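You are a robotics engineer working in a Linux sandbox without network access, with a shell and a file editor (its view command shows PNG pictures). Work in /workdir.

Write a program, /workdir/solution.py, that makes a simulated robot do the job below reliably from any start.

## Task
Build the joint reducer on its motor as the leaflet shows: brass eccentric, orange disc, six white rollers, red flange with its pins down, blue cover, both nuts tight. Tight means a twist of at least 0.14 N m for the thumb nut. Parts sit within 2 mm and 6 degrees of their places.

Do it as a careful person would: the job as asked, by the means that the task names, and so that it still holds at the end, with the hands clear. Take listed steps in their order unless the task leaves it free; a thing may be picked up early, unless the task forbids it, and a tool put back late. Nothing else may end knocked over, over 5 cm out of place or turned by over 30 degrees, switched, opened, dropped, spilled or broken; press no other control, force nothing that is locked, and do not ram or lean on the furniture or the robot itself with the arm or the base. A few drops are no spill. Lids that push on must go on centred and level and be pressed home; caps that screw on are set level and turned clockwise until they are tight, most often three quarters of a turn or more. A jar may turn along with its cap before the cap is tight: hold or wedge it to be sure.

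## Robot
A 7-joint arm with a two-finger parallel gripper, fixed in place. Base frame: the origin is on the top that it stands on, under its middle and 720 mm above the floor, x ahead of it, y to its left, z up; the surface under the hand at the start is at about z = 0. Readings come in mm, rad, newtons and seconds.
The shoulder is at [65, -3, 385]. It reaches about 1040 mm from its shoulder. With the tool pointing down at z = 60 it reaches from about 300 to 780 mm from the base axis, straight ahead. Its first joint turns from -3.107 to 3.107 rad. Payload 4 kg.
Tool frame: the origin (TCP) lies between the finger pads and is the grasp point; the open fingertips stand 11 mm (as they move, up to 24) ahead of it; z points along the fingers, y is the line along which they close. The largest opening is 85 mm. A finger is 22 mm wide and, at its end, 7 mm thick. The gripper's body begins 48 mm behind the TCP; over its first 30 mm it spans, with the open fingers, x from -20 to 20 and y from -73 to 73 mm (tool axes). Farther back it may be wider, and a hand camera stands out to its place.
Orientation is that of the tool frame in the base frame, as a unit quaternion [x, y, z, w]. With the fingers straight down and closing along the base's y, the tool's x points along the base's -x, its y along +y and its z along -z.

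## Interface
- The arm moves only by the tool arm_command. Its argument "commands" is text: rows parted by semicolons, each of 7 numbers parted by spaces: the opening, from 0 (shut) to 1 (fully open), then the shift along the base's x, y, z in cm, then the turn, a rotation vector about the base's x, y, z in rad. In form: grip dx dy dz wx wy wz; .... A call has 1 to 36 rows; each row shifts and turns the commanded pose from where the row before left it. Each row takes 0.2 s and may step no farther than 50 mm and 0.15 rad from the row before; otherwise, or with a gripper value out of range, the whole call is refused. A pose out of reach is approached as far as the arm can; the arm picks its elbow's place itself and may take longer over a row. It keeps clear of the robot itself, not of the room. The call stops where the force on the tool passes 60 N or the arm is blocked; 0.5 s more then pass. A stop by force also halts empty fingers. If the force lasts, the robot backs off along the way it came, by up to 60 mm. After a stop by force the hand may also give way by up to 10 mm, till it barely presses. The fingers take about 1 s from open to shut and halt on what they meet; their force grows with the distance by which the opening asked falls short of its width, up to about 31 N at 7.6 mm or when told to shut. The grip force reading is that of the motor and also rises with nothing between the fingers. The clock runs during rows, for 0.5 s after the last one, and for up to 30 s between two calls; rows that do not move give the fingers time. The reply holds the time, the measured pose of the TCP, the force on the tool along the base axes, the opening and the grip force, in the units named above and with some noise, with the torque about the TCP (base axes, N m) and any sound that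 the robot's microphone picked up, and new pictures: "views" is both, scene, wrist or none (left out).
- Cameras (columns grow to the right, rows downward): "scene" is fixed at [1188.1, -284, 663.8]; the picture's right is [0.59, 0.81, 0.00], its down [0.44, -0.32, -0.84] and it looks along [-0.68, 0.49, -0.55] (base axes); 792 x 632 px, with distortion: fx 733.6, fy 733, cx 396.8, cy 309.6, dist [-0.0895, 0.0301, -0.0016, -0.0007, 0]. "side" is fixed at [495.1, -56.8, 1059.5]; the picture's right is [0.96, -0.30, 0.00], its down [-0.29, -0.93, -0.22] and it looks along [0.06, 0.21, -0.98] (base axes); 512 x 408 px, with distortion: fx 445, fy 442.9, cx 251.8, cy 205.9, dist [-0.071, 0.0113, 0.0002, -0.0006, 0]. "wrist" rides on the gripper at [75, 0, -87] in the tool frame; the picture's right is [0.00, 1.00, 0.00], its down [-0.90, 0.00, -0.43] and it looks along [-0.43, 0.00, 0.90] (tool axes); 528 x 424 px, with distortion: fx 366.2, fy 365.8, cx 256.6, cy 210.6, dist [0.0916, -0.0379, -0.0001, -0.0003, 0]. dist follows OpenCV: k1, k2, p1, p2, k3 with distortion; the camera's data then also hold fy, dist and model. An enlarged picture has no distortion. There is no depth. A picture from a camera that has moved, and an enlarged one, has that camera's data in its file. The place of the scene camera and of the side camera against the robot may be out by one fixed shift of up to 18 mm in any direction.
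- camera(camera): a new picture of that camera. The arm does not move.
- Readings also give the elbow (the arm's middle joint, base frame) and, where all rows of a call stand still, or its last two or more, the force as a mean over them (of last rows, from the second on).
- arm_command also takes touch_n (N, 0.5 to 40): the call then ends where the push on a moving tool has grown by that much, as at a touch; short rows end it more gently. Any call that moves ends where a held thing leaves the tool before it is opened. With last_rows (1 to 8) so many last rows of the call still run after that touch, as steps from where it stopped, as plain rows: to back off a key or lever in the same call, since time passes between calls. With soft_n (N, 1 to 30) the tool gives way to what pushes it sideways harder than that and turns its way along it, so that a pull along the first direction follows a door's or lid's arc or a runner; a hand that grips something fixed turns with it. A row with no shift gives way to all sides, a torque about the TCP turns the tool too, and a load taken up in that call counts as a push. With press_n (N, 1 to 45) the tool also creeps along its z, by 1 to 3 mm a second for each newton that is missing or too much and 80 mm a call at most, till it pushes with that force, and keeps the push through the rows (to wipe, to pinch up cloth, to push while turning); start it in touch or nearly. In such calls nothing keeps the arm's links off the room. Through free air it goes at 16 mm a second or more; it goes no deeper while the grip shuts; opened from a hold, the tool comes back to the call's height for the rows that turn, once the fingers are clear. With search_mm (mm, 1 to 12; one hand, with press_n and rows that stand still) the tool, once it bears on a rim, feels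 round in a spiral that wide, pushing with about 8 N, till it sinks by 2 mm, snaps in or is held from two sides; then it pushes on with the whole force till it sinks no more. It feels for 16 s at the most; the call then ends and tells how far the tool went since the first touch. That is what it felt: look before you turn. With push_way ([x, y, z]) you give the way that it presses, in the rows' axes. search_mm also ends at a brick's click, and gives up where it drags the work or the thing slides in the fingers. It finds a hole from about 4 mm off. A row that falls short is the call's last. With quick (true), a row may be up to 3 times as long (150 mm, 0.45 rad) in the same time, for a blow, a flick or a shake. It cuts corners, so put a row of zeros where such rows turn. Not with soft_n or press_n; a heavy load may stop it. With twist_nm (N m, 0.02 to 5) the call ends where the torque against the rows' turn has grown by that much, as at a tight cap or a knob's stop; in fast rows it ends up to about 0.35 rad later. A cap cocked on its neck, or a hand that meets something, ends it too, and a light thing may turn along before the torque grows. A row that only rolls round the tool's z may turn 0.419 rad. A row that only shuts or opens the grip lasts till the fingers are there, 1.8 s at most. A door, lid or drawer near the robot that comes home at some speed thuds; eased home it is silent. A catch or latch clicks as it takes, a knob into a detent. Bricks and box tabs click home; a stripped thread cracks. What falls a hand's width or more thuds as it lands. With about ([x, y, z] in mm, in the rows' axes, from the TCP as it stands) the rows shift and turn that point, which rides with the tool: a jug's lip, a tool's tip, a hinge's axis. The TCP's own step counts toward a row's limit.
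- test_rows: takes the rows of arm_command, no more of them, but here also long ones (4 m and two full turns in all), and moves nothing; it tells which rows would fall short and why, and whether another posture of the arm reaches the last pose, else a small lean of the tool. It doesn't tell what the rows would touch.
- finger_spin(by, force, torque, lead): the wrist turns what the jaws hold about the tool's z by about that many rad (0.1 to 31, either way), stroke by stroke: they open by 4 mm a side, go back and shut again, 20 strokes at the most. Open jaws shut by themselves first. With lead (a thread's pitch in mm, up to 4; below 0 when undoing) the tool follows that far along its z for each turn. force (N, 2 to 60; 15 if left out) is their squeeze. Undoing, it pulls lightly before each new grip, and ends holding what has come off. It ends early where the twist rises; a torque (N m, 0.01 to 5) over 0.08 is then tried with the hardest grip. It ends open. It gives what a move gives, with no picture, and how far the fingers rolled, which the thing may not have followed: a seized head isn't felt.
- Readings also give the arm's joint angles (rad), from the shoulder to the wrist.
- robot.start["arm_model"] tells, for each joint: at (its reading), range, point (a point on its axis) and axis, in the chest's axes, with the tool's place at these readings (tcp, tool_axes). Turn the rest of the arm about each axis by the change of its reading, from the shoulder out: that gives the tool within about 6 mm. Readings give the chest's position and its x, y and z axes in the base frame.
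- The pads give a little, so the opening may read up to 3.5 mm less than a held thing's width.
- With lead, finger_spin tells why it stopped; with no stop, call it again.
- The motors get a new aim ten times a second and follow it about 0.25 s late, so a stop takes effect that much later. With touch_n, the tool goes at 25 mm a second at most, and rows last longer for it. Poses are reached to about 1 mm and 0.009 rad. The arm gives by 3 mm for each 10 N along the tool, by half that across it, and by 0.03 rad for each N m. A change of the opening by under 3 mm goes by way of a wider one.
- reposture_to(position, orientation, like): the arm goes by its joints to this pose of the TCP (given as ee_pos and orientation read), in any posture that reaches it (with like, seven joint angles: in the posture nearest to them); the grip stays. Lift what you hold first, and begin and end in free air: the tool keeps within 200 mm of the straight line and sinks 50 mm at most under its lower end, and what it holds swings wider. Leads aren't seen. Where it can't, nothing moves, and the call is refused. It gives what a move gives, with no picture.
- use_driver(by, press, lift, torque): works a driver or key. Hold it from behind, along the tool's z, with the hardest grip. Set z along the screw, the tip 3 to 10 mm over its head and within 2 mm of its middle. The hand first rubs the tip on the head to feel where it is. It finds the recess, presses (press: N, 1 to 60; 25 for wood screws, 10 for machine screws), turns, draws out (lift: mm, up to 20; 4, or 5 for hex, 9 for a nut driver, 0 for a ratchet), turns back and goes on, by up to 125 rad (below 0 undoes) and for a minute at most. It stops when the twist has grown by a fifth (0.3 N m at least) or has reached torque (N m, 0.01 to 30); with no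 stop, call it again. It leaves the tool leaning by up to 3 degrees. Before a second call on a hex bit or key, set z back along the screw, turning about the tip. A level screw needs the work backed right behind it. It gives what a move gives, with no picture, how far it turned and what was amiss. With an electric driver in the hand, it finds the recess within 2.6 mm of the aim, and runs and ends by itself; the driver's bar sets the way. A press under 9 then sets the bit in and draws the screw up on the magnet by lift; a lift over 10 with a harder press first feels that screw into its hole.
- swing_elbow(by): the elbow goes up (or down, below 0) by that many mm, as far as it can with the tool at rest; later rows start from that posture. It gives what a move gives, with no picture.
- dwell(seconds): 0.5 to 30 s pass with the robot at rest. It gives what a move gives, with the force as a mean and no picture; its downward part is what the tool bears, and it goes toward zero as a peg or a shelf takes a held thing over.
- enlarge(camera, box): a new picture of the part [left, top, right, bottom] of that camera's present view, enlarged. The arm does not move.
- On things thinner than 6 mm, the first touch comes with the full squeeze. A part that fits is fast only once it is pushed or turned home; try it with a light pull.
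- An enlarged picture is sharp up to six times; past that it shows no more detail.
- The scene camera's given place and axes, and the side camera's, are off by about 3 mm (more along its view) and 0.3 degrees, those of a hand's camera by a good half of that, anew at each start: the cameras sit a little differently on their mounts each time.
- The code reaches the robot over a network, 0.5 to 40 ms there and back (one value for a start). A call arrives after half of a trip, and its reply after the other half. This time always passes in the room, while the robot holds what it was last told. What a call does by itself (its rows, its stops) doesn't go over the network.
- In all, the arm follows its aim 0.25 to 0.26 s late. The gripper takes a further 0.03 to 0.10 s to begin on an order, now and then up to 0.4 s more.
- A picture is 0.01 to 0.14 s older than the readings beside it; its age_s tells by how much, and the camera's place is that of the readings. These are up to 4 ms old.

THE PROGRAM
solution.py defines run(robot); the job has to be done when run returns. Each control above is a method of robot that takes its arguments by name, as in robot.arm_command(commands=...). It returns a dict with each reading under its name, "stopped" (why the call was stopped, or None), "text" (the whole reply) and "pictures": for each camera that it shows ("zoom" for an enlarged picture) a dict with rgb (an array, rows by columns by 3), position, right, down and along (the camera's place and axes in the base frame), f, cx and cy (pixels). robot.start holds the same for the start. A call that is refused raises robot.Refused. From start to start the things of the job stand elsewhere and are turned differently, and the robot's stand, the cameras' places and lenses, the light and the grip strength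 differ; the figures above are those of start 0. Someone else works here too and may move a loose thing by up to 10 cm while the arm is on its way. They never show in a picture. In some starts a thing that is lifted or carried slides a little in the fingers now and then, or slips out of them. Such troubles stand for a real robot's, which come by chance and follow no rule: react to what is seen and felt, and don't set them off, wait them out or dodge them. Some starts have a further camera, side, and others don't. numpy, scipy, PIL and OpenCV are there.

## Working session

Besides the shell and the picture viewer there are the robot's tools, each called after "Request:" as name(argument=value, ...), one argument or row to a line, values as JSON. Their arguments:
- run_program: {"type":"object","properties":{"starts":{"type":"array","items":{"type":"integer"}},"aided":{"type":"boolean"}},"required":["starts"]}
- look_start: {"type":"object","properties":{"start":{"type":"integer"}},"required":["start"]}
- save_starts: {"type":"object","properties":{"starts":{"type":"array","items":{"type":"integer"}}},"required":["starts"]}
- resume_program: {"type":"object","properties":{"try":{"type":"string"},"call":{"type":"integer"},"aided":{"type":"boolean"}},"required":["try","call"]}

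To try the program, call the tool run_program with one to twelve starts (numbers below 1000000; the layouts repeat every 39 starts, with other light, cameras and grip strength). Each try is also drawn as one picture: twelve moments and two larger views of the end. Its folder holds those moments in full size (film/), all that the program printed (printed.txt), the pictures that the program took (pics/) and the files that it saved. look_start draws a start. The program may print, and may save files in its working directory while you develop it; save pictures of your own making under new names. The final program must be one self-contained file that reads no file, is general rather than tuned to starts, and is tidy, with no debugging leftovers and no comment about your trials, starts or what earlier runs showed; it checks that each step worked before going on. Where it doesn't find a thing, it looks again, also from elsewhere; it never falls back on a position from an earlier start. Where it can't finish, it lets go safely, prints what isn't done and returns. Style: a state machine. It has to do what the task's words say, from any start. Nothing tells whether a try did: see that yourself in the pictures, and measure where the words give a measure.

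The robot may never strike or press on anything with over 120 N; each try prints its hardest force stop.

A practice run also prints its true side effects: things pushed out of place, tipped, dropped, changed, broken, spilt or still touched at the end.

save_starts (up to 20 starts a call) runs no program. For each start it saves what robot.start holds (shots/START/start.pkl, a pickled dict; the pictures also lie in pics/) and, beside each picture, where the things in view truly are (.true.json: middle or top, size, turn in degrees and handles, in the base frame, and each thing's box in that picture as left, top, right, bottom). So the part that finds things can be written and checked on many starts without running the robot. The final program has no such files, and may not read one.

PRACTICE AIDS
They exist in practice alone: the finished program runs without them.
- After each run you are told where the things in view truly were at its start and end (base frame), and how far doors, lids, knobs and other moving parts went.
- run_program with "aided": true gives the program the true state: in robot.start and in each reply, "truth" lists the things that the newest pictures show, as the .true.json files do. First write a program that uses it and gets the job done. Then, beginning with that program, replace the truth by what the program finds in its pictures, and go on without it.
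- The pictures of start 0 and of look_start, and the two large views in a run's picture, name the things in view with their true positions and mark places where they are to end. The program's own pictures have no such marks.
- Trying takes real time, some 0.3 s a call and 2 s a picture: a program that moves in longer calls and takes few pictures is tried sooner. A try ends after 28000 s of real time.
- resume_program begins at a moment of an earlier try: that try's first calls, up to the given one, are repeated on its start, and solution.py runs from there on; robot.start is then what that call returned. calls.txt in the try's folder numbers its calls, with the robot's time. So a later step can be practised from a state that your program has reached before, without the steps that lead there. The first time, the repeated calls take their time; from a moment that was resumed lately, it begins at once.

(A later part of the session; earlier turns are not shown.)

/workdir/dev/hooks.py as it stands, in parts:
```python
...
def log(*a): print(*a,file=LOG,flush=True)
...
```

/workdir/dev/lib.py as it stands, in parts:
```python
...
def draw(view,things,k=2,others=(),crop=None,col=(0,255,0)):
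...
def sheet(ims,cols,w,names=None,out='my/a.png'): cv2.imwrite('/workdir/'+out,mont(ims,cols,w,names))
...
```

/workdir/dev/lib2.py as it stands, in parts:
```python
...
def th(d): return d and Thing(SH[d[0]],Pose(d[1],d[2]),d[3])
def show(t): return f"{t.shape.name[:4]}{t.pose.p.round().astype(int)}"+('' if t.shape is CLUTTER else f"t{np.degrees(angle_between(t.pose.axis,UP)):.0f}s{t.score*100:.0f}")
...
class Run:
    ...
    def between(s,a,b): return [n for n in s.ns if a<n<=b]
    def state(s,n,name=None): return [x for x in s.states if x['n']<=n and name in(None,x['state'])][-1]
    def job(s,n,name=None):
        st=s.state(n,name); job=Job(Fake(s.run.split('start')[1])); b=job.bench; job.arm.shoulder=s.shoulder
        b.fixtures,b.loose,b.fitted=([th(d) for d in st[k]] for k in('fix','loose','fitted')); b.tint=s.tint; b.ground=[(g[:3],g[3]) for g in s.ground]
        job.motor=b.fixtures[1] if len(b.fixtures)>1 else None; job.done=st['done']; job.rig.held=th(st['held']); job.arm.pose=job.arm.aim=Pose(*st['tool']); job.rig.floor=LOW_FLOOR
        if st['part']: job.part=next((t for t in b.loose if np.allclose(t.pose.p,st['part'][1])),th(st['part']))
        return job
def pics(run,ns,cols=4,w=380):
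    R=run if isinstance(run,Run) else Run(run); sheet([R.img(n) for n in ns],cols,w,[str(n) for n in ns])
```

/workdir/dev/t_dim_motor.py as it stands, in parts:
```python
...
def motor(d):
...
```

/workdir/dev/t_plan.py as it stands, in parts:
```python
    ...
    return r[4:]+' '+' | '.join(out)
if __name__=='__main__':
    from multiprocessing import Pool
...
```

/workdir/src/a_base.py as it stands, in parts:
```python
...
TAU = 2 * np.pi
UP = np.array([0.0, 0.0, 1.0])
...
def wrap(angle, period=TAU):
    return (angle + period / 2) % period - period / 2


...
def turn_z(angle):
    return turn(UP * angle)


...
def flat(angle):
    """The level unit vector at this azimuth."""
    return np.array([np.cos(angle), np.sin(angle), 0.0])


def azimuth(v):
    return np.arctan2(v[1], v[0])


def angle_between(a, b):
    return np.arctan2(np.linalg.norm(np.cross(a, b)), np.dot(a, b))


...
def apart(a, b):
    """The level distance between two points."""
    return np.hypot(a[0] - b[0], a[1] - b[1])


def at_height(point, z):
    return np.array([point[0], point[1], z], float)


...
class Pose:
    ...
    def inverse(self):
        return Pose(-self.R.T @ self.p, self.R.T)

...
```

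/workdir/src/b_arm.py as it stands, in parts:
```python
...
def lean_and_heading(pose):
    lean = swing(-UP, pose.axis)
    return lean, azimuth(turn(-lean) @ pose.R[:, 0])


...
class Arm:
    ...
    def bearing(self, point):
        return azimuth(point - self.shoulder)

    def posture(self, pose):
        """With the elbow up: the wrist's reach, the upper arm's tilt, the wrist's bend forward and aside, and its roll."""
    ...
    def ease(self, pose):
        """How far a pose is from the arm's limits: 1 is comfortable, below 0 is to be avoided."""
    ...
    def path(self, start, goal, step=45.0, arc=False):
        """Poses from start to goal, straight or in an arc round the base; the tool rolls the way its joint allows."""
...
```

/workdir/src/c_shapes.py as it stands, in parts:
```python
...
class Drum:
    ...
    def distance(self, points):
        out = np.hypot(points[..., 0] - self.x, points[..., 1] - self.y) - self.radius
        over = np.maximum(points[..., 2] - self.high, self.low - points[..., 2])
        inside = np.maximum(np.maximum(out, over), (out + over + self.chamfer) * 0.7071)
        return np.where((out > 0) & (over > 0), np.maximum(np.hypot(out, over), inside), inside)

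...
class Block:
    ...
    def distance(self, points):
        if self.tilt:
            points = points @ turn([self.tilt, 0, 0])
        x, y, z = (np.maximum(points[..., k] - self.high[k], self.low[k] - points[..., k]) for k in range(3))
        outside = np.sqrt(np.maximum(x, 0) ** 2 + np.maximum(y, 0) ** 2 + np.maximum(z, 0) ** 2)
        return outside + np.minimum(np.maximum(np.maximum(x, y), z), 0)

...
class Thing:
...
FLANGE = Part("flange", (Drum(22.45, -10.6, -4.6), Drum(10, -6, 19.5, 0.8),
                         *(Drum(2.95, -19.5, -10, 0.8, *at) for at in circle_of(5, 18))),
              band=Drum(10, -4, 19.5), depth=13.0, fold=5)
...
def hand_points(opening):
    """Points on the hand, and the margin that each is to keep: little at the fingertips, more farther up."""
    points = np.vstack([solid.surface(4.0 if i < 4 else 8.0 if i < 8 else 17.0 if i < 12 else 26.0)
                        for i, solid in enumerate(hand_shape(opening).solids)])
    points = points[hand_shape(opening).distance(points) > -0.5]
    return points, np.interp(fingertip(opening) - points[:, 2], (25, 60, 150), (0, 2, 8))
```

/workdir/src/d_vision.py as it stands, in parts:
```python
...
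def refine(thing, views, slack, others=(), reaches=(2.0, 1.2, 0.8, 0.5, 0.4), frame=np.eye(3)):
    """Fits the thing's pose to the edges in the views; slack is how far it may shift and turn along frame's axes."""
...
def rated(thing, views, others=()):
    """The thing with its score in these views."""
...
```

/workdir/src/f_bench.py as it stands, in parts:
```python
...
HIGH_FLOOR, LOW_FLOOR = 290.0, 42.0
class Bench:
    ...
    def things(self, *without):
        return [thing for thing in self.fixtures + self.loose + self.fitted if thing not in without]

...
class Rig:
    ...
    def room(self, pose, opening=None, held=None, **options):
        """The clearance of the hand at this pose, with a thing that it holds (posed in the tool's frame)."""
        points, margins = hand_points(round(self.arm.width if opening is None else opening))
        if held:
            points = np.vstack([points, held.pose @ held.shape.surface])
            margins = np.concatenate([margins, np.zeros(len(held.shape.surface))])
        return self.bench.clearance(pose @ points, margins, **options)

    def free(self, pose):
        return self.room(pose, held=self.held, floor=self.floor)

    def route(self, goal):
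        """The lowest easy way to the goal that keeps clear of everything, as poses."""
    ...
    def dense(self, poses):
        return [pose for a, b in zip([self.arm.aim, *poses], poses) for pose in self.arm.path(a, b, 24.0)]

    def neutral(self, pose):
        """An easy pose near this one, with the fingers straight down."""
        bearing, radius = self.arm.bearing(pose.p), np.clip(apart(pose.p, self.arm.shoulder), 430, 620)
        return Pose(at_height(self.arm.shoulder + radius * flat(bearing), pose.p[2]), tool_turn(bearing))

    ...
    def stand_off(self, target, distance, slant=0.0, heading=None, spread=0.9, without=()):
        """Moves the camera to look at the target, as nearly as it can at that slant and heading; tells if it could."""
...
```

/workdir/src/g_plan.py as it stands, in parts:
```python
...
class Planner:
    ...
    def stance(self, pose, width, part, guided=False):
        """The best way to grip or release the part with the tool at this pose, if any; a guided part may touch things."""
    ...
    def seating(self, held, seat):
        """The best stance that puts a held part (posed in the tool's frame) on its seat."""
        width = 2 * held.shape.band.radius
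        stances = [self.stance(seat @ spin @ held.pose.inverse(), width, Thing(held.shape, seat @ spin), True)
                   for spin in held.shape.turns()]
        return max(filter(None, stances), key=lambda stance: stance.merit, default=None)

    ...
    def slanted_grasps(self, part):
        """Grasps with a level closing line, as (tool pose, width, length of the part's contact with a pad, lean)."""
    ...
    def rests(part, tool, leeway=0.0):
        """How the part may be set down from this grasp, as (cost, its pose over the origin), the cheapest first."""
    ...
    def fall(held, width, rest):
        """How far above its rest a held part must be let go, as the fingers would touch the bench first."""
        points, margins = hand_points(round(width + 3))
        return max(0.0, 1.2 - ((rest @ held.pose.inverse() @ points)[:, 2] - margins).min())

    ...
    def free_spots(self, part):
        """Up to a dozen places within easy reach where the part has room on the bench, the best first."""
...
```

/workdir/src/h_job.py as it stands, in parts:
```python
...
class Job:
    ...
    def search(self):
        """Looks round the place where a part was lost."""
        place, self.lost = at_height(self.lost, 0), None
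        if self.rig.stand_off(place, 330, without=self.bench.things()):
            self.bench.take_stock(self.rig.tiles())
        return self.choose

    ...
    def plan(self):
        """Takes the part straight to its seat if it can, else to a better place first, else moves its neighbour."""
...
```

```bash
cd /workdir/dev && cat > t_route.py <<'EOF'
from lib2 import *
def why(rig,goal):
    arm,start=rig.arm,rig.arm.aim
    d=lambda P:f'{P.p.round()} r{apart(P.p,arm.shoulder):.0f} lean{np.degrees(lean_and_heading(P)[0]).round()} h{wrap(lean_and_heading(P)[1]-arm.bearing(P.p)):.1f} e{arm.ease(P):.2f} f{rig.free(P):.1f}'
    print('from',d(start)); print('to',d(goal))
    top = max(start.p[2], goal.p[2])
    for level, upright in product((None, *(z for z in (top, 100, 135, 170, 220, 280, 340) if z >= top)), (False, True)):
        ends = [Pose(at_height(pose.p, level or pose.p[2]), pose.R) for pose in (start, goal)]
        stops = [start, ends[0], *([rig.neutral(pose) for pose in ends] if upright else []), ends[1], goal]
        poses = [pose for a, b in zip(stops, stops[1:]) if a is start or np.abs(a.p - b.p).max() + np.abs(a.R - b.R).max() > 1e-3 for pose in arm.path(a, b, arc=True)]
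        e=[arm.ease(p) for p in poses]; f=[rig.free(p) for p in rig.dense(poses)]
        print('  ',level and round(level),upright,f'ease {min(e):.2f}@{np.argmin(e)}/{len(e)}',np.round(arm.posture(poses[np.argmin(e)]),2),f'free {min(f):.1f}@{np.argmin(f)}/{len(f)}')
def patch(job):
    rig=job.rig
    def travel(goal):
        try: rig.route(goal); print('ok route')
        except Trouble: why(rig,goal)
        rig.arm.aim=rig.arm.pose=goal
    rig.travel=travel; rig.arm.grip=lambda o:0
if __name__=='__main__':
    R=Run('018_start219'); job=R.job(12,'survey'); patch(job); job.rig.floor=HIGH_FLOOR; m=job.motor.pose.p
    for place in [m, *(m + 260 * flat(job.arm.bearing(m) + k * TAU / 6) for k in range(6))]: job.rig.stand_off(place,440,heading=job.arm.bearing(place),without=job.bench.things())
    R=Run('018_start220'); st=[s for s in R.states if s['state']=='plan' and s['done']==11][0]; job=R.job(st['n'],'plan'); job.plan(); print(job.for_seat,show(job.part)); job.arm.width=job.stance.opening; patch(job); job.rig.travel(job.stance.hover)
    R=Run('018_start197'); st=[s for s in R.states if s['state']=='carry' and s['done']==8][0]; job=R.job(st['n'],'carry'); job.arm.width=20; patch(job); job.rig.travel(job.planner.seating(job.rig.held,job.seat).hover)
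EOF
export OMP_NUM_THREADS=1 OPENBLAS_NUM_THREADS=1; python3 t_route.py; grep -A9 "\[8\] pick" ../runs/018_start197/log.txt | cut -c1-150 | head -24
```

```text
ok route
ok route
ok route
ok route
ok route
from [230.  11. 317.] r171 lean[-37.  -5.   0.] h-1.5 e0.12 f11.5
to [ 306. -400.  323.] r470 lean[-7. -4.  0.] h0.0 e1.00 f21.3
   None False ease -0.11@4/14 [315.78   0.02   0.81  -0.55  -1.98] free 11.4@2/27
   None True ease 0.09@2/33 [316.91   0.08   1.04  -0.55  -2.3 ] free 2.8@6/47
   323 False ease -0.14@4/14 [318.9    0.01   0.83  -0.55  -1.97] free 16.8@10/27
   323 True ease 0.04@2/33 [321.11   0.06   1.06  -0.55  -2.29] free 9.6@6/47
   340 False ease -0.25@4/15 [330.14  -0.03   0.89  -0.56  -1.93] free 21.3@27/28
   340 True ease -0.07@2/34 [331.68   0.03   1.12  -0.57  -2.25] free 21.3@47/48
ok route
False nut[625 245  22]t0s51
from [641. 221.  97.] r622 lean[21. 14. -0.] h1.8 e1.00 f11.1
to [645. 245.  98.] r634 lean[ 0. 15. -0.] h-0.4 e0.66 f14.9
   None False ease 0.66@19/20 [709.08   1.32   1.52   0.14  -0.34] free -0.8@10/20
   None True ease 0.66@23/24 [709.08   1.32   1.52   0.14  -0.34] free -2.1@18/24
   98 False ease 0.66@19/20 [709.08   1.32   1.52   0.14  -0.34] free -0.8@10/20
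   98 True ease 0.66@23/24 [709.08   1.32   1.52   0.14  -0.34] free -2.1@18/24
   100 False ease 0.66@19/21 [709.12   1.32   1.52   0.14  -0.34] free -1.4@10/21
   100 True ease 0.66@23/25 [709.12   1.32   1.52   0.14  -0.34] free -1.7@18/25
   135 False ease 0.61@19/21 [710.68   1.28   1.58   0.14  -0.34] free 7.8@0/23
   135 True ease 0.61@23/25 [710.68   1.28   1.58   0.14  -0.34] free 4.6@19/27
   170 False ease 0.50@20/23 [713.96   1.24   1.65   0.15  -0.35] free 7.6@0/27
   170 True ease 0.50@24/27 [713.96   1.24   1.65   0.15  -0.35] free 7.6@0/31
   220 False ease 0.25@21/25 [721.57   1.22   1.77   0.16  -0.36] free 8.4@0/31
   220 True ease 0.25@25/29 [721.57   1.22   1.77   0.16  -0.36] free 8.4@0/35
   280 False ease -0.57@23/29 [735.11   1.29   2.05   0.21  -0.39] free 7.6@0/39
   280 True ease -0.57@27/33 [735.11   1.29   2.05   0.21  -0.39] free 7.6@0/43
   340 False ease -1.04@24/31 [753.19   1.23   2.15   0.23  -0.4 ] free 8.3@0/43
   340 True ease -1.04@28/35 [753.19   1.23   2.15   0.23  -0.4 ] free 8.3@0/47
from [768. 146. 104.] r723 lean[-0.  0.  0.] h0.4 e0.18 f12.4
to [526. 255. 158.] r531 lean[ 1.  0. -0.] h-1.1 e1.00 f9.1
   None False ease 0.18@0/10 [723.69   1.38   1.41  -0.01   0.36] free 0.1@14/19
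   None True ease 0.18@0/19 [723.69   1.38   1.41  -0.01   0.36] free -1.7@17/28
   158 False ease 0.04@1/11 [727.89   1.33   1.52  -0.01   0.36] free 0.8@18/22
   158 True ease 0.04@1/20 [727.89   1.33   1.52  -0.01   0.36] free 0.2@20/31
   170 False ease -0.01@1/12 [729.31   1.33   1.56  -0.01   0.36] free 9.1@22/23
   170 True ease -0.01@1/21 [729.31   1.33   1.56  -0.01   0.36] free 9.1@31/32
   220 False ease -0.28@2/14 [737.47   1.37   1.77  -0.01   0.36] free 9.1@27/28
   220 True ease -0.28@2/23 [737.47   1.37   1.77  -0.01   0.36] free 9.1@36/37
   280 False ease -0.75@3/16 [751.55   1.29   1.85  -0.01   0.36] free 9.1@31/32
   280 True ease -0.75@3/25 [751.55   1.29   1.85  -0.01   0.36] free 9.1@40/41
   340 False ease -1.37@5/20 [770.06   1.22   1.92  -0.01   0.36] free 9.1@39/40
   340 True ease -1.37@5/29 [770.06   1.22   1.92  -0.01   0.36] free 9.1@48/49
309-317 [8] pick 0s 
317-317 [8] carry 1s !!! Trouble: there is no free way for the hand
317-317 [8] recover 0s 
   held 319 [-0.2  0.  28.8] d [ 0.2  0.  -0.7] [-0.1 -0.4  0. ] s0.65 w21.9 err[0.8 0.2 1. ] truetilt 1
      324 arm_command {'touch_n': 3} p [567.9 112.5  49.7] w 21.9 |  stopped in row 3: the force on the tool changed by as much as was asked; the comm
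317-326 [8] set_down 1s 
   ident [331, 329] flan[569 113  20]t0s71 d [ 0.3 -0.3 -1.4] err[ 1.6  0.5 -0. ] truetilt 0
326-332 [8] inspect 1s 
332-332 [8] plan 1s seat=True lean0 m1.75 w20 o29 h[ 0.   0.  30.3]
   held 340 [-0.8 -0.  30.5] d [-0.7 -0.  -0.4] [0.  0.6 0. ] s0.67 w21.8 err[1.2 0.5 0.2] truetilt 0
332-341 [8] pick 0s 
   held 343 [-0.5  0.  29.8] d [ 0.3  0.  -0.7] [ 0.  -0.4  0. ] s0.60 w21.8 err[1.3 0.4 1. ] truetilt 1
341-343 [8] carry 1s 
      346 arm_command {'touch_n': 8} p [525.2 255.3 132. ] w 21.8 |  stopped in row 5: the force on the tool changed by as much as was asked; the comm
      347 arm_command {'press_n': 12, 'search_mm': 3, 'push_way': [0, 0, -1]} p [523.6 254.  125.4] w 21.8 |  stopped in row 3: it sank and bears agai
343-348 [8] insert 0s [-1.7 -0.8  0.9]
   verify [-0.1  0.3  0.7] yaw-0.0 s0.67 [67, 40, 29, 17, 15, 3, -1, 1, 1, 5] err[1.  0.3 0.7] truetilt 0
348-350 [9] verify 1s 
350-350 [9] choose 0s cove[819 379  11]t0s85
   ident [353] cove[819 379  10]t0s80 d [ 0.6  0.5 -1. ] err[1.4 0.  0.9] truetilt 0
```

```bash
cd /workdir/dev && cat > t_dbg2.py <<'EOF'
from lib2 import *
R=Run('018_start202')
for n in (222,274,297):
    job=R.job(n,'plan'); P=job.planner; part=job.part; print(n,show(part),'az',np.degrees(azimuth(part.pose.axis)).round(),'bearing',np.degrees(job.arm.bearing(part.pose.p)).round(),[show(t) for t in job.bench.things(part) if t.distance(part.pose.p[None],200.)[0]<150])
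    from collections import Counter
    C=Counter(); spots=P.free_spots(part)
    for tool,width,touching,lean in P.slanted_grasps(part):
        held=Thing(part.shape,tool.inverse()@part.pose); r=P.rests(part,tool)[:1]
        if not r or r[0][0]>2.9: continue
        f=P.fall(held,width,r[0][1]); k=(round(np.degrees(lean)),round(np.degrees(lean_and_heading(tool)[1])))
        why='fall' if f>=4 else 'hand' if held.distance(hand_points(round(width + 3))[0], 5.0).min()<=.7 else 'ok' if P.stance(tool,width,part) else f'stance e{job.arm.ease(tool):.1f} room{job.rig.room(tool,width+5,without=[part]):.0f}'
        C[k,why]+=1
    print(dict(C)); print(np.round(spots)[:,:2].tolist())
EOF
export OMP_NUM_THREADS=1 OPENBLAS_NUM_THREADS=1; python3 t_dbg2.py; sed -n '/^191-/,/^222-233/p' ../runs/018_start202/log.txt | cut -c1-150
```

```text
222 roll[264 392   7]t89s64 az -163.0 bearing 62.0 ['leaf[482 454   0]t0s78', 'leaf[ -7 484   0]t0s71', 'peg [389 340   0]t0s73', 'roll[245 314  10]t0s76', 'roll[132 308  12]t59s54', 'clut[193 243   0]']
{((-28, 17), 'ok'): 3, ((-28, 17), 'stance e1.0 room-1'): 2, ((-28, 17), 'stance e1.0 room-2'): 3, ((-28, 17), 'stance e1.0 room-3'): 4, ((-28, 17), 'fall'): 22, ((-28, 17), 'stance e1.0 room-0'): 1, ((-28, 17), 'stance e1.0 room-5'): 3, ((-28, 17), 'stance e1.0 room-6'): 3, ((-28, 17), 'stance e1.0 room-9'): 2, ((-28, 17), 'stance e1.0 room0'): 1, ((-28, 17), 'stance e1.0 room-8'): 2, ((-28, 17), 'stance e1.0 room-11'): 1, ((-28, 17), 'stance e1.0 room-13'): 1, ((-28, 17), 'stance e1.0 room-12'): 1, ((-28, 17), 'stance e1.0 room-15'): 1, ((-35, 17), 'ok'): 2, ((-35, 17), 'stance e1.0 room0'): 1, ((-35, 17), 'stance e1.0 room-2'): 3, ((-35, 17), 'stance e1.0 room-3'): 4, ((-35, 17), 'stance e1.0 room-4'): 1, ((-35, 17), 'fall'): 21, ((-35, 17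), 'stance e1.0 room-0'): 1, ((-35, 17), 'stance e1.0 room-5'): 3, ((-35, 17), 'stance e1.0 room-6'): 2, ((-35, 17), 'stance e1.0 room-7'): 3, ((-35, 17), 'stance e1.0 room-10'): 1, ((-35, 17), 'stance e1.0 room-9'): 2, ((-35, 17), 'stance e1.0 room-12'): 1, ((-35, 17), 'stance e1.0 room-14'): 1, ((-35, 17), 'stance e1.0 room-8'): 1, ((-35, 17), 'stance e1.0 room-11'): 1, ((-35, 17), 'stance e1.0 room-13'): 1, ((-35, 17), 'stance e1.0 room-16'): 1}
[[264.0, 392.0], [232.0, 400.0], [200.0, 408.0], [168.0, 408.0], [288.0, 416.0], [232.0, 432.0], [280.0, 360.0], [200.0, 440.0], [232.0, 464.0], [304.0, 384.0], [168.0, 440.0], [528.0, 128.0]]
274 roll[225 408   7]t90s69 az -163.0 bearing 68.0 ['leaf[482 454   0]t0s78', 'leaf[ -7 484   0]t0s71', 'peg [389 340   0]t0s73', 'roll[245 314  10]t0s76']
{((-28, 17), 'ok'): 3, ((-28, 17), 'stance e1.0 room-1'): 2, ((-28, 17), 'stance e1.0 room-2'): 3, ((-28, 17), 'stance e1.0 room-3'): 2, ((-28, 17), 'fall'): 22, ((-28, 17), 'stance e1.0 room-0'): 2, ((-28, 17), 'stance e1.0 room-4'): 2, ((-28, 17), 'stance e1.0 room-5'): 3, ((-28, 17), 'stance e1.0 room-7'): 1, ((-28, 17), 'stance e1.0 room-9'): 2, ((-28, 17), 'stance e1.0 room-6'): 2, ((-28, 17), 'stance e1.0 room-8'): 2, ((-28, 17), 'stance e1.0 room-11'): 1, ((-28, 17), 'stance e1.0 room-13'): 1, ((-28, 17), 'stance e1.0 room-12'): 1, ((-28, 17), 'stance e1.0 room-15'): 1, ((-35, 17), 'ok'): 2, ((-35, 17), 'stance e1.0 room-0'): 2, ((-35, 17), 'stance e1.0 room-2'): 3, ((-35, 17), 'stance e1.0 room-3'): 2, ((-35, 17), 'stance e1.0 room-4'): 3, ((-35, 17), 'fall'): 21, ((-35, 17), 'stance e1.0 room-5'): 3, ((-35, 17), 'stance e1.0 room-6'): 2, ((-35, 17), 'stance e1.0 room-8'): 3, ((-35, 17), 'stance e1.0 room-10'): 1, ((-35, 17), 'stance e1.0 room-9'): 2, ((-35, 17), 'stance e1.0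 room-12'): 1, ((-35, 17), 'stance e1.0 room-14'): 1, ((-35, 17), 'stance e1.0 room-7'): 1, ((-35, 17), 'stance e1.0 room-11'): 1, ((-35, 17), 'stance e1.0 room-13'): 1, ((-35, 17), 'stance e1.0 room-16'): 1}
[[224.0, 408.0], [192.0, 408.0], [264.0, 392.0], [160.0, 408.0], [232.0, 440.0], [224.0, 376.0], [288.0, 416.0], [200.0, 440.0], [240.0, 480.0], [280.0, 360.0], [168.0, 440.0], [304.0, 384.0]]
297 roll[224 408   7]t90s70 az 17.0 bearing 68.0 ['leaf[482 454   0]t0s78', 'leaf[ -7 484   0]t0s71', 'peg [389 340   0]t0s73', 'roll[245 314  10]t0s76']
{((-28, 17), 'ok'): 3, ((-28, 17), 'stance e1.0 room-1'): 2, ((-28, 17), 'stance e1.0 room-2'): 3, ((-28, 17), 'stance e1.0 room-4'): 4, ((-28, 17), 'fall'): 22, ((-28, 17), 'stance e1.0 room-3'): 1, ((-28, 17), 'stance e1.0 room-5'): 3, ((-28, 17), 'stance e1.0 room-7'): 3, ((-28, 17), 'stance e1.0 room-10'): 2, ((-28, 17), 'stance e1.0 room-0'): 1, ((-28, 17), 'stance e1.0 room-8'): 2, ((-28, 17), 'stance e1.0 room-11'): 1, ((-28, 17), 'stance e1.0 room-14'): 1, ((-28, 17), 'stance e1.0 room-12'): 1, ((-28, 17), 'stance e1.0 room-15'): 1, ((-35, 17), 'ok'): 2, ((-35, 17), 'stance e1.0 room-0'): 1, ((-35, 17), 'stance e1.0 room-2'): 3, ((-35, 17), 'stance e1.0 room-3'): 1, ((-35, 17), 'stance e1.0 room-5'): 2, ((-35, 17), 'fall'): 21, ((-35, 17), 'stance e1.0 room-1'): 1, ((-35, 17), 'stance e1.0 room-4'): 3, ((-35, 17), 'stance e1.0 room-6'): 3, ((-35, 17), 'stance e1.0 room-8'): 3, ((-35, 17), 'stance e1.0 room-10'): 3, ((-35, 17), 'stance e1.0 room-7'): 2, ((-35, 17), 'stance e1.0 room-12'): 1, ((-35, 17), 'stance e1.0 room-15'): 1, ((-35, 17), 'stance e1.0 room-11'): 1, ((-35, 17), 'stance e1.0 room-14'): 1, ((-35, 17), 'stance e1.0 room-16'): 1}
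[[224.0, 408.0], [192.0, 408.0], [264.0, 392.0], [160.0, 408.0], [232.0, 440.0], [224.0, 376.0], [288.0, 416.0], [200.0, 440.0], [168.0, 440.0], [240.0, 480.0], [280.0, 360.0], [304.0, 384.0]]
191-191 [5] choose 0s roll[428 428   7]t91s74
   ident [196, 194] roll[428 429   7]t90s74 d [-0.2  0.3 -0.4] err[-0.9  1.6 -0.2] truetilt 90
191-197 [5] inspect 3s 
197-197 [5] plan 2s seat=False lean0 m1.68 w14 o23 h[ 0.  0. 21.]
   held 206 [ 0.5  0.1 20.8] d [0.2 0.1 0.1] [-0.   0.4 -0. ] s0.61 w14.0 err[-0.9  1.3  0.2] truetilt 90
197-207 [5] pick 0s 
   held 209 [ 0.4  0.3 21. ] d [-0.1  0.2  0.2] [-0.   0.5  0. ] s0.64 w14.0 err[-0.3  0.3 -0.2] truetilt 90
      214 arm_command {'touch_n': 3} p [264.  391.5  27.5] w 14.0 |  stopped in row 3: the force on the tool changed by as much as was asked; the comm
207-216 [5] set_down 1s 
   ident [221, 219] roll[264 392   7]t91s64 d [0.4 0.3 0.4] err[-0.8  0.4  0.1] truetilt 90
216-222 [5] inspect 2s 
222-222 [5] plan 3s seat=False lean0 m1.30 w20 o29 h[ 0.   0.  19.3]
   held 232 [ 0.3  0.  19. ] d [-0.1  0.  -0. ] [ 0.1 -0.   0. ] s0.73 w20.0 err[-0.   1.5  0.6] truetilt 90
222-233 [5] pick 0s 
```

```bash
cd /workdir/dev && export OMP_NUM_THREADS=1 OPENBLAS_NUM_THREADS=1; python3 -c "
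from lib2 import *
R=Run('018_start219'); ns=R.between(32,62); print(ns, [ (s['n'],s['state']) for s in R.states[:12]])
pics(R,ns[:12]+R.between(282,287)[:3]+R.between(304,308)[-1:],4,350)"
```

```text
[34, 35, 36, 38, 39, 40, 42, 43, 44, 46, 47, 48, 51, 52, 53, 56, 57, 58, 60, 61, 62] [(0, 'find_motor'), (3, 'measure_motor'), (12, 'survey'), (32, 'recover'), (32, 'choose'), (32, 'survey'), (32, 'recover'), (32, 'choose'), (32, 'survey'), (62, 'choose'), (62, 'inspect'), (67, 'plan')]
```

View /workdir/my/a.png

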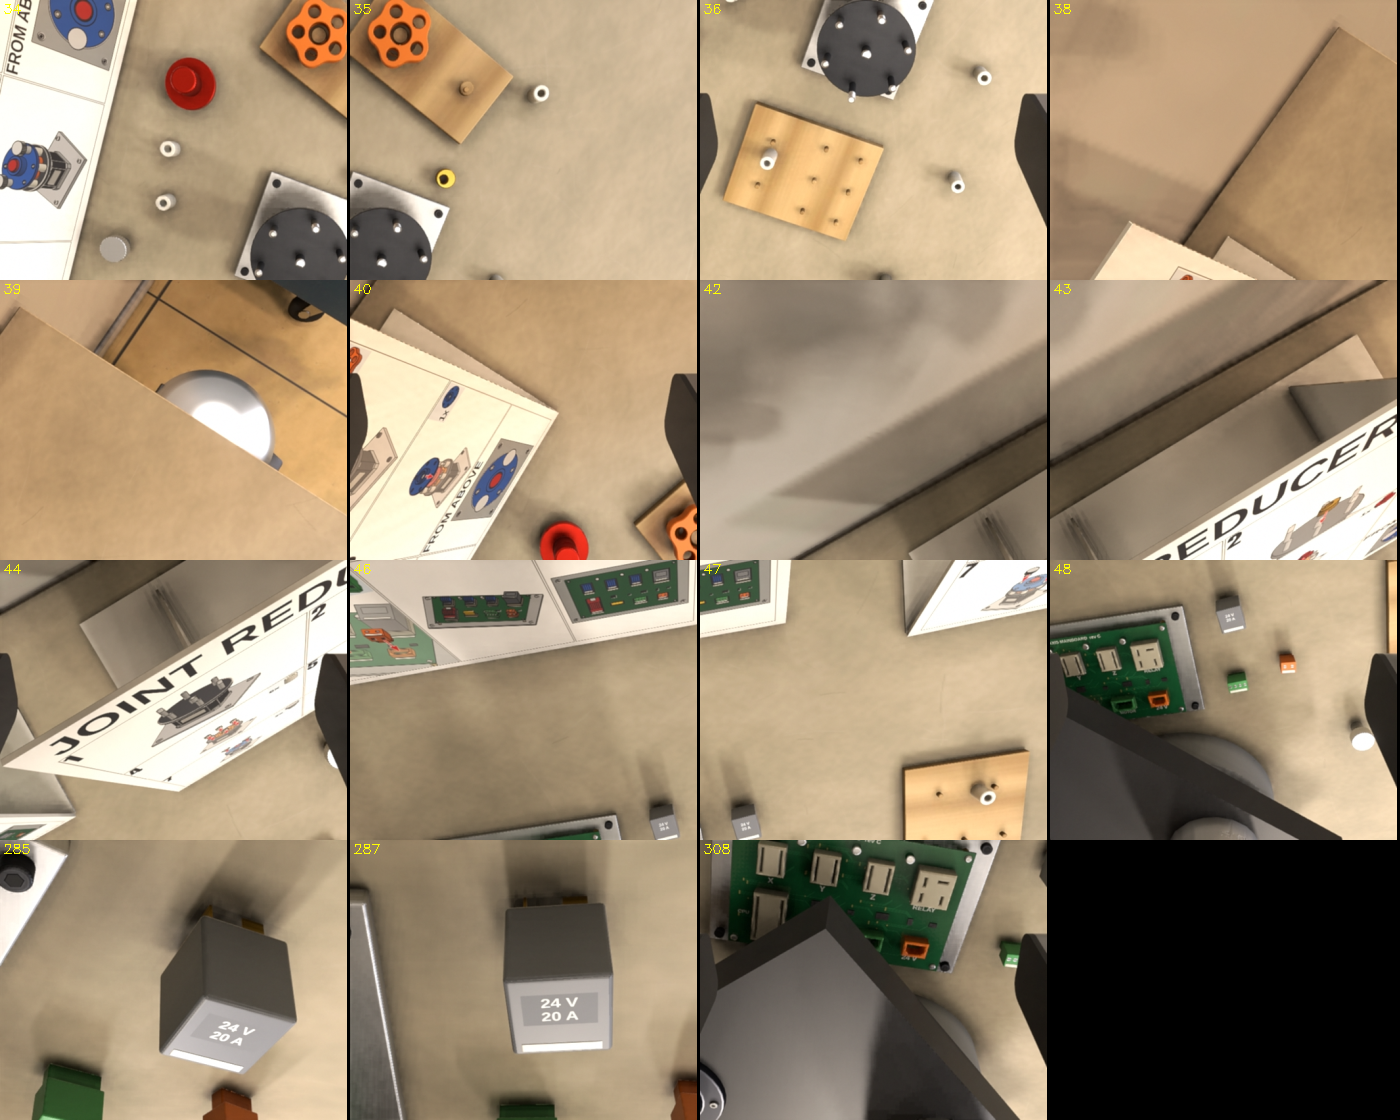

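```bash
cd /workdir && sed -n '/\[8\] choose/,/\[9\] choose/p' runs/018_start220/log.txt | cut -c1-260; grep -h "search_mm" runs/018*/log.txt | sed 's/.*|//' | sed 's/[0-9.]\+ mm/N mm/g; s/row [0-9]/row/' | cut -c1-170| sort | uniq -c; cd dev; python3 - <<'EOF'
import re,glob,numpy as np,collections
D=collections.defaultdict(list)
for f in sorted(glob.glob('/workdir/runs/018*/log.txt')):
    L=open(f).read().split('\n')
    for i,l in enumerate(L):
        m=re.search(r'\[(\d+)\] insert \d+s \[(.*)\]',l)
        if m: D[int(m[1])].append((np.array(m[2].split(),float),'search_mm' in L[i-1]))
for k,v in D.items(): print(k,sum(x[1] for x in v),len(v),'z',[float(x[0][2]) for x in v],[x[0][:2].tolist() for x in v if x[1]])
EOF
```

```text
318-318 [8] choose 0s flan[767  95  20]t0s77
   ident [323, 321] flan[767  96  21]t0s67 d [-0.5  0.3  0.4] err[-1.   0.5  0.6] truetilt 0
318-324 [8] inspect 2s 
324-324 [8] plan 1s seat=True lean0 m1.55 w20 o29 h[ 0.   0.  30.3]
   held 334 [ 0.3 -0.1 30.4] d [ 0.1 -0.1 -0.3] [0.1 0.3 0.1] s0.64 w21.7 err[-1.7  0.3  1. ] truetilt 0
324-335 [8] pick 0s 
   held 337 [ 0.5 -0.1 30. ] d [ 0.1 -0.  -0.3] [-0.1 -0.1 -0. ] s0.62 w21.7 err[-0.6  0.2  1.8] truetilt 1
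335-337 [8] carry 2s 
      342 arm_command {'touch_n': 8} p [575.4 255.  132.9] w 21.7 |  stopped in row 5: the force on the tool changed by as much as was asked; the commanded pose now lies on the row's line, as far along as the tool got
337-344 [8] insert 0s !!! Trouble: the flange does not go home
344-346 [8] recover 0s 
   held 349 [ 0.6 -0.  29.3] d [ 0.2  0.1 -0.7] [ 0.1 -0.9 -0.7] s0.60 w21.7 err[-1.   0.9  1.4] truetilt 1
346-349 [8] carry 2s 
      358 arm_command {'touch_n': 8} p [574.8 255.7 132.6] w 21.7 |  stopped in row 5: the force on the tool changed by as much as was asked; the commanded pose now lies on the row's line, as far along as the tool got
349-360 [8] insert 0s !!! Trouble: the flange does not go home
360-362 [8] recover 0s 
   held 365 [ 0.7  0.  28.5] d [ 0.   0.  -0.8] [ 0.2 -1.7  0.3] s0.70 w21.7 err[-1.3  0.   2.7] truetilt 1
      376 arm_command {'touch_n': 3} p [576.5  65.   50.4] w 21.7 |  stopped in row 3: the force on the tool changed by as much as was asked; the commanded pose now lies on the row's line, as far along as the tool got
362-378 [8] set_down 1s 
   ident [383, 381] flan[576  65  20]t0s68 d [-0.1  0.5 -2.5] err[-1.3  1.2 -0.2] truetilt 0
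378-384 [8] inspect 1s 
384-384 [8] plan 1s seat=True lean0 m1.75 w20 o29 h[ 0.   0.  30.3]
   held 391 [-0.3 -0.1 29.1] d [-0.3 -0.1 -0.4] [0.  0.5 0.4] s0.65 w21.9 err[-1.8  0.1  0.4] truetilt 0
384-392 [8] pick 0s 
   held 394 [-0.1 -0.  28.6] d [ 0.2  0.  -0.6] [-0.  -0.2 -0.3] s0.60 w21.9 err[-0.9  0.7  1. ] truetilt 1
392-394 [8] carry 1s 
394-402 [8] insert 0s [ 0.4 -0.1  1. ]
   verify [-0.9 -0.4  0.8] yaw0.0 s0.63 [63, 26, 24, 16, 15, 2, -1, 1, 6, 6] err[-1.4  1.   0.8] truetilt 0
402-404 [9] verify 1s 
404-404 [9] choose 0s cove[928 406   8]t0s82
     22   stopped in row: it sank and bears again, or is held from two sides; the commanded pose is now the measured one
0 2 10 z [0.4, -0.2, -0.2, 0.0, 0.3, -1.7, 0.6, -0.1, -0.3, 0.2] [[-1.0, -0.1], [-0.7, 0.0]]
1 2 10 z [-1.0, 0.0, -0.2, 0.5, 0.6, -2.3, 0.1, 0.8, 0.3, 0.9] [[-0.7, 0.8], [-1.4, -0.0]]
2 0 10 z [-2.4, -0.2, 0.1, -1.9, 0.4, -2.1, -1.2, -0.3, -1.3, 0.0] []
3 1 10 z [0.2, -0.8, -0.4, 0.4, 0.2, -0.3, 0.4, -0.8, -0.7, 0.2] [[0.2, 0.6]]
4 0 10 z [-0.3, 0.2, -1.1, 0.1, 0.1, 0.5, -1.8, 0.6, -2.5, 0.3] []
5 3 9 z [-0.2, -1.3, -0.5, -1.9, -1.8, -0.8, 0.3, -0.4, -0.2] [[-1.1, 0.2], [-0.7, -0.4], [-0.5, 0.1]]
6 2 9 z [-0.3, 0.4, 0.1, -0.3, -2.1, -0.4, -0.5, -0.0, -0.5] [[-1.0, -0.4], [-0.6, -0.6]]
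7 4 8 z [-0.7, -0.0, -2.3, 0.2, -0.2, 0.0, -0.0, -0.8] [[-1.3, -1.0], [-0.2, -0.2], [-0.1, -0.5], [-1.5, 0.3]]
8 5 8 z [0.9, 0.5, -0.2, 0.7, 0.6, 1.0, -0.1, -0.2] [[-1.7, -0.8], [-1.2, 0.6], [0.9, 1.3], [0.3, -0.1], [0.1, -0.9]]
9 1 8 z [0.5, -0.2, -1.3, 0.3, -0.0, 0.4, -0.2, 0.2] [[-0.1, -0.0]]
10 1 8 z [6.6, 6.8, 5.8, 6.8, 6.4, 6.8, 5.9, 6.9] [[-0.5, 0.3]]
11 1 7 z [6.4, 6.2, 6.5, 6.4, 6.0, 6.7, 4.9] [[-0.4, 0.7]]
```

```bash
cd /workdir/dev && export OMP_NUM_THREADS=1 OPENBLAS_NUM_THREADS=1; cat > t_yaw.py <<'EOF'
from lib2 import *
for run in sys.argv[1:]:
    R=Run(run); m=th(R.states[-1]['fix'][1]); print(run,'motor',m.pose.p,np.degrees(m.pose.yaw).round(1))
    for name in ('brass eccentric','lobed disc','output flange'):
        last=None; o=[]
        for r in R.recs:
            for t in r['truth']:
                if t['name']==name:
                    k=(t.get('turn',t.get('turned')),round(t['tilt']),*np.round(t['centre'])); 
                    if last is None or abs(k[0]-last[0])>1.4: o.append(f"{r['n']}[{R.state(r['n']-1)['done']}{R.state(r['n']-1)['state'][:3]}]:{k[0]:.0f}/t{k[1]}"); last=k
        print('  ',name,' '.join(o))
    print('   mine',[(s['part'][0][:3],round(np.degrees(Pose(*s['part'][1:3]).yaw)),round(s['part'][2][2,2])) for s in R.states if s['state']=='pick' and s['done'] in(0,1,8)])
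print([t for r in R.recs for t in r['truth'] if t['name']=='lobed disc'][-1])
EOF
python3 t_yaw.py 018_start221 018_start217 018_start231 018_start205 018_start220; grep -h -B1 "\[[12]\] verify" ../runs/018_start2{21,17,31,05,20}/log.txt | grep yaw | cut -c1-50
```

```text
018_start221 motor [524.95 253.97   0.  ] 179.8
   verify [-0.1 -0.   0.6] yaw1.1 s0.73 [73, 66, 1
   verify [-0.2 -0.4  0.7] yaw0.2 s0.71 [71, 64, 1
   verify [0.3 0.1 1. ] yaw1.5 s0.75 [75, 69, 18, 
   verify [-0.8  0.3  1.4] yaw0.5 s0.73 [73, 68, 8
   verify [-0.4 -0.2  0.9] yaw-0.1 s0.79 [79, 71, 
   verify [-0.3  0.1  1.1] yaw0.0 s0.71 [71, 63, 1
   verify [-0.4 -0.2  1. ] yaw0.5 s0.73 [73, 67, 1
   verify [-0.5 -0.5  0.9] yaw0.4 s0.73 [73, 67, 6
   verify [-0.2 -0.   0.7] yaw1.1 s0.73 [73, 67, 1
   verify [-0.3 -0.5  0.6] yaw0.5 s0.70 [70, 62, 9Traceback (most recent call last):
  File "/workdir/dev/t_yaw.py", line 10, in <module>
    if last is None or abs(k[0]-last[0])>1.4: o.append(f"{r['n']}[{R.state(r['n']-1)['done']}{R.state(r['n']-1)['state'][:3]}]:{k[0]:.0f}/t{k[1]}"); last=k
                                                                                                                               ^^^^^^^^^^
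TypeError: unsupported format string passed to NoneType.__format__
```

```bash
cd /workdir/dev && export OMP_NUM_THREADS=1 OPENBLAS_NUM_THREADS=1; python3 -c "
from lib2 import *
R=Run('018_start221'); print([t for r in R.recs for t in r['truth'] if t['name']=='lobed disc'][-1])"
```

```text
{'name': 'lobed disc', 'centre': [525.0, 257.0, 77.0], 'size': [53.0, 54.0, 10.0], 'yaw': -12.0, 'tilt': 0, 'foot_top_z': [72.0, 82.0]}
```

```bash
cd /workdir/dev && export OMP_NUM_THREADS=1 OPENBLAS_NUM_THREADS=1; sed -i "s/t.get('turn',t.get('turned'))/t['yaw']/" t_yaw.py; python3 t_yaw.py 018_start221 018_start217 018_start231 018_start205 018_start220 | cut -c1-420 | head -25; python3 -c "
from lib2 import *
R=Run('018_start221'); v=[R.between(s['n'],s['n']+3)[0] for s in R.states if s['state']=='verify']; print(v); pics(R,[v[0],v[1],v[2],v[7],v[8],v[9]],3,450)"
```

```text
018_start221 motor [524.95 253.97   0.  ] 179.8
   brass eccentric 2[0fin]:24/t0 59[0set]:-21/t0 86[0car]:1/t0 124[1ver]:6/t0 343[8ver]:18/t0
   lobed disc 2[0fin]:16/t0 115[1car]:0/t1 343[8ver]:-12/t0
   output flange 2[0fin]:-4/t0 336[8car]:-93/t1 343[8ver]:-89/t0
   mine [('ecc', -157, 1), ('ecc', 158, 1), ('dis', 51, 1), ('fla', 52, 1)]
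018_start217 motor [673.98 204.17   0.  ] 179.7
   brass eccentric 5[0fin]:147/t180 61[0car]:2/t180 374[8ver]:5/t180
   lobed disc 5[0fin]:18/t0 84[1set]:122/t1 111[1car]:144/t1 374[8ver]:154/t0
   output flange 5[0fin]:-50/t0 367[8car]:-129/t0 423[9ver]:-131/t0
   mine [('ecc', -35, 1), ('dis', 54, 1), ('dis', 14, 1), ('fla', 43, 1)]
018_start231 motor [ 550.91 -190.55    0.  ] 134.9
   brass eccentric 2[0fin]:-133/t0 63[0set]:-149/t0 86[0car]:-44/t1
   lobed disc 2[0fin]:-48/t0 109[1car]:-45/t1 370[8ver]:-55/t0
   output flange 2[0fin]:105/t0 360[8car]:11/t1 370[8ver]:13/t0
   mine [('ecc', 49, 1), ('ecc', 29, 1), ('dis', 60, 1), ('fla', 13, 1)]
018_start205 motor [574.94 256.58   0.  ] -180.0
   brass eccentric 7[0fin]:174/t90 60[0set]:-1/t180 313[8ver]:2/t180
   lobed disc 7[0fin]:15/t0 111[1car]:0/t1 313[8ver]:6/t0
   output flange 7[0fin]:128/t0 305[8car]:79/t1
   mine [('ecc', 122, 0), ('ecc', 180, 1), ('dis', 51, 1), ('fla', 13, 1)]
018_start220 motor [573.72 255.59   0.  ] 179.8
   brass eccentric 2[0fin]:4/t90 52[0pic]:2/t90 55[0set]:-11/t90 77[0set]:121/t0 98[0car]:1/t0 152[1ver]:5/t0
   lobed disc 2[0fin]:21/t0 122[1set]:-69/t1 144[1car]:-72/t1 404[8ver]:-68/t0
   output flange 2[0fin]:-96/t0 337[8car]:179/t1 365[8set]:164/t1 394[8car]:81/t1
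   mine [('ecc', 132, 0), ('ecc', -122, 0), ('ecc', -60, 1), ('dis', 57, 1), ('dis', 39, 1), ('fla', 49, 1), ('fla', 47, 1)]
[96, 124, 149, 178, 207, 236, 286, 319, 343, 392, 419, 448]
```

View /workdir/my/a.png

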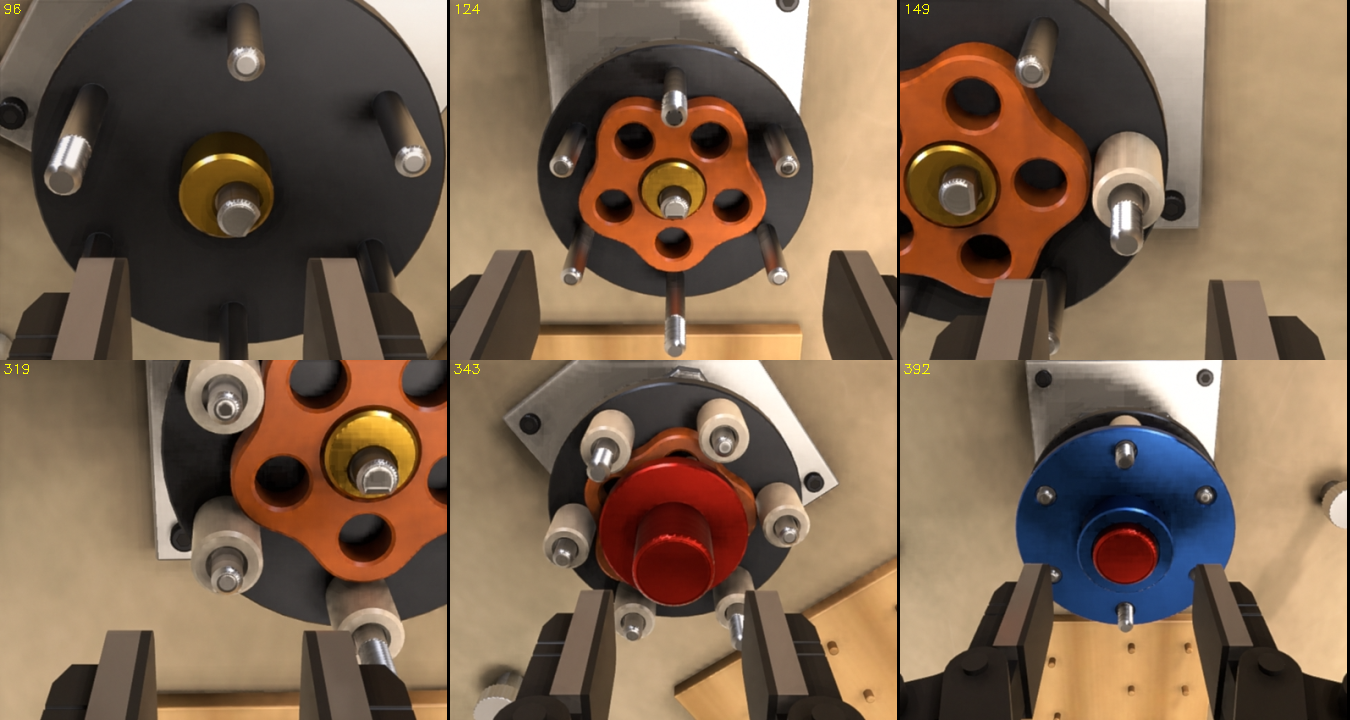

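```bash
cd /workdir/dev && export OMP_NUM_THREADS=1 OPENBLAS_NUM_THREADS=1; cat > t_fl.py <<'EOF'
from lib2 import *
ims=[];names=[]
for run in sorted(os.path.basename(f) for f in glob.glob('/workdir/runs/01[68]_*')):
    if not os.path.exists(f'/workdir/runs/{run}/views.pkl'): continue
    R=Run(run)
    for a,b in zip(R.states,R.states[1:]):
        if a['state']=='inspect' and a['part'][0]=='flange' and b['state']=='plan':
            ns=R.between(a['n'],b['n'])[:-1]; vs=[R[n] for n in ns]; part=th(b['part']); job=R.job(b['n'],'plan'); others=job.bench.things(job.part)
            tr=[t for v in vs for t in v.truth if t['name']=='output flange'][0]; true=np.radians(tr['yaw']+36)
            sl=[np.degrees(angle_between(v.camera.p-part.pose.p,UP)).round() for v in vs]
            yaws=np.radians(np.arange(-36,36,3)); sc=[rated(Thing(FLANGE,Pose(part.pose.p,turn_z(true+y))),vs,others).evidence for y in yaws]
            k=np.argmax(sc); f=refine(Thing(FLANGE,Pose(part.pose.p,turn_z(true+yaws[k]))),vs,(1,1,1,0,0,.1),others)
            print(run[4:],sl,'mine',np.degrees(wrap(part.pose.yaw-true,TAU/5)).round(),'best',np.degrees(yaws[k]).round(),'ref',np.degrees(wrap(f.pose.yaw-true,TAU/5)).round(1),np.round(np.array(sc)-np.median(sc)).astype(int).tolist())
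            ims.append(draw(vs[0],[Thing(FLANGE,Pose(part.pose.p,turn_z(true)))],1,others,1.2) if len(ims)%2 else vs[0].rgb[60:-60,75:-75,::-1]); names.append(run[9:])
sheet(ims[:12],4,350,names[:12])
EOF
python3 t_fl.py
```

```text
start0 [np.float64(52.0), np.float64(1.0)] mine -21.0 best 3.0 ref 1.7 [-3, 0, -4, -1, -1, 0, 4, 0, 2, -1, 1, 2, 3, 5, 4, 0, 4, 0, 4, -1, -2, 2, -1, 1]
start27 [np.float64(52.0), np.float64(46.0)] mine -0.0 best -36.0 ref -35.0 [7, 1, -5, -6, -7, -1, 3, 3, 3, -1, -2, 0, 4, 7, 3, 0, 5, 0, 6, -1, -1, -4, -7, 4]
start27 [np.float64(52.0), np.float64(6.0)] mine -16.0 best -15.0 ref -15.5 [3, 0, 0, -6, -2, -4, -2, 4, -2, 4, 4, 1, 3, 1, 4, 2, 3, 2, -2, 0, -2, -1, -2, -2]
start5 [np.float64(11.0)] mine 15.0 best 33.0 ref 33.0 [1, -1, 0, 0, -1, 0, 0, 0, 0, -1, 0, 0, 0, 0, 0, -1, 0, -1, 1, -1, 0, 0, -1, 1]
start5 [np.float64(52.0), np.float64(0.0)] mine -13.0 best 0.0 ref -1.2 [-1, -4, 2, -2, 0, 1, -5, 4, -3, 4, 6, 3, 16, -1, 5, -1, 3, 4, -1, 2, -4, -3, 0, -4]
start6 [np.float64(52.0), np.float64(0.0)] mine -18.0 best 0.0 ref 0.4 [-3, -2, -3, -5, -2, -1, 3, 1, 4, 2, 3, 4, 7, 4, 4, 6, 2, -1, 4, -5, -2, -5, -3, -2]
start197 [np.float64(51.0), np.float64(0.0)] mine 20.0 best -3.0 ref -1.6 [-3, -2, 1, -6, 2, -2, 2, 1, -3, 5, -1, 6, 5, 0, 5, -1, 6, 4, -1, 2, -3, 0, -2, -1]
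start197 [np.float64(51.0), np.float64(0.0)] mine 8.0 best 6.0 ref 2.4 [0, -4, -2, -2, -3, -1, 0, -1, -2, -2, 3, 5, 6, 7, 7, 2, 1, 1, 1, 1, -2, 0, -2, 3]
start198 [np.float64(51.0), np.float64(0.0)] mine -7.0 best -3.0 ref -1.2 [0, -1, 0, 3, -1, -1, -1, -1, 1, 0, 6, 7, 6, 0, -1, 0, 2, -4, 1, -3, -3, 3, 2, 3]
start204 [np.float64(52.0), np.float64(1.0)] mine -18.0 best 0.0 ref -1.1 [-1, 2, -1, 1, -3, -2, -1, -3, 3, 0, 4, 4, 4, 0, -4, 1, -2, 3, 3, -4, 0, -7, 2, -2]
start205 [np.float64(51.0), np.float64(0.0)] mine -7.0 best 0.0 ref 0.6 [-1, -7, 0, -6, -1, 4, -4, 3, -3, 2, 3, 2, 8, 2, 1, 1, 0, 0, 0, -2, 1, -3, -3, -1]
start217 [np.float64(51.0), np.float64(1.0)] mine -15.0 best 0.0 ref 0.8 [-5, -1, -3, 1, -3, -2, -2, -2, -1, -1, 2, 5, 7, 6, 5, 1, 1, -1, 1, 2, 2, 3, -1, -2]
start220 [np.float64(52.0), np.float64(1.0)] mine -35.0 best -3.0 ref -2.8 [0, -2, 0, -4, 2, -1, -1, 0, -3, 4, 2, 5, -1, 3, 4, 5, 4, 0, -2, -2, 0, -1, 1, 1]
start220 [np.float64(51.0), np.float64(1.0)] mine -9.0 best -9.0 ref -9.1 [-2, -3, -3, -3, -2, -4, -3, 1, 1, 9, 6, 6, 8, 2, 0, -6, 5, 0, 1, 0, -3, 2, -3, -1]
start221 [np.float64(52.0), np.float64(1.0)] mine 20.0 best 0.0 ref 1.1 [-4, -1, -1, 4, 1, 2, -1, -2, -2, 1, 4, 3, 8, 3, 3, 0, 1, -2, -2, 2, -3, 0, -3, -4]
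start231 [np.float64(51.0), np.float64(0.0)] mine 16.0 best 0.0 ref -0.5 [4, 0, 1, 0, -1, -1, -4, 0, -1, 1, 2, 5, 13, 3, 0, -4, 0, 1, -2, -3, -3, -1, 0, 3]
```

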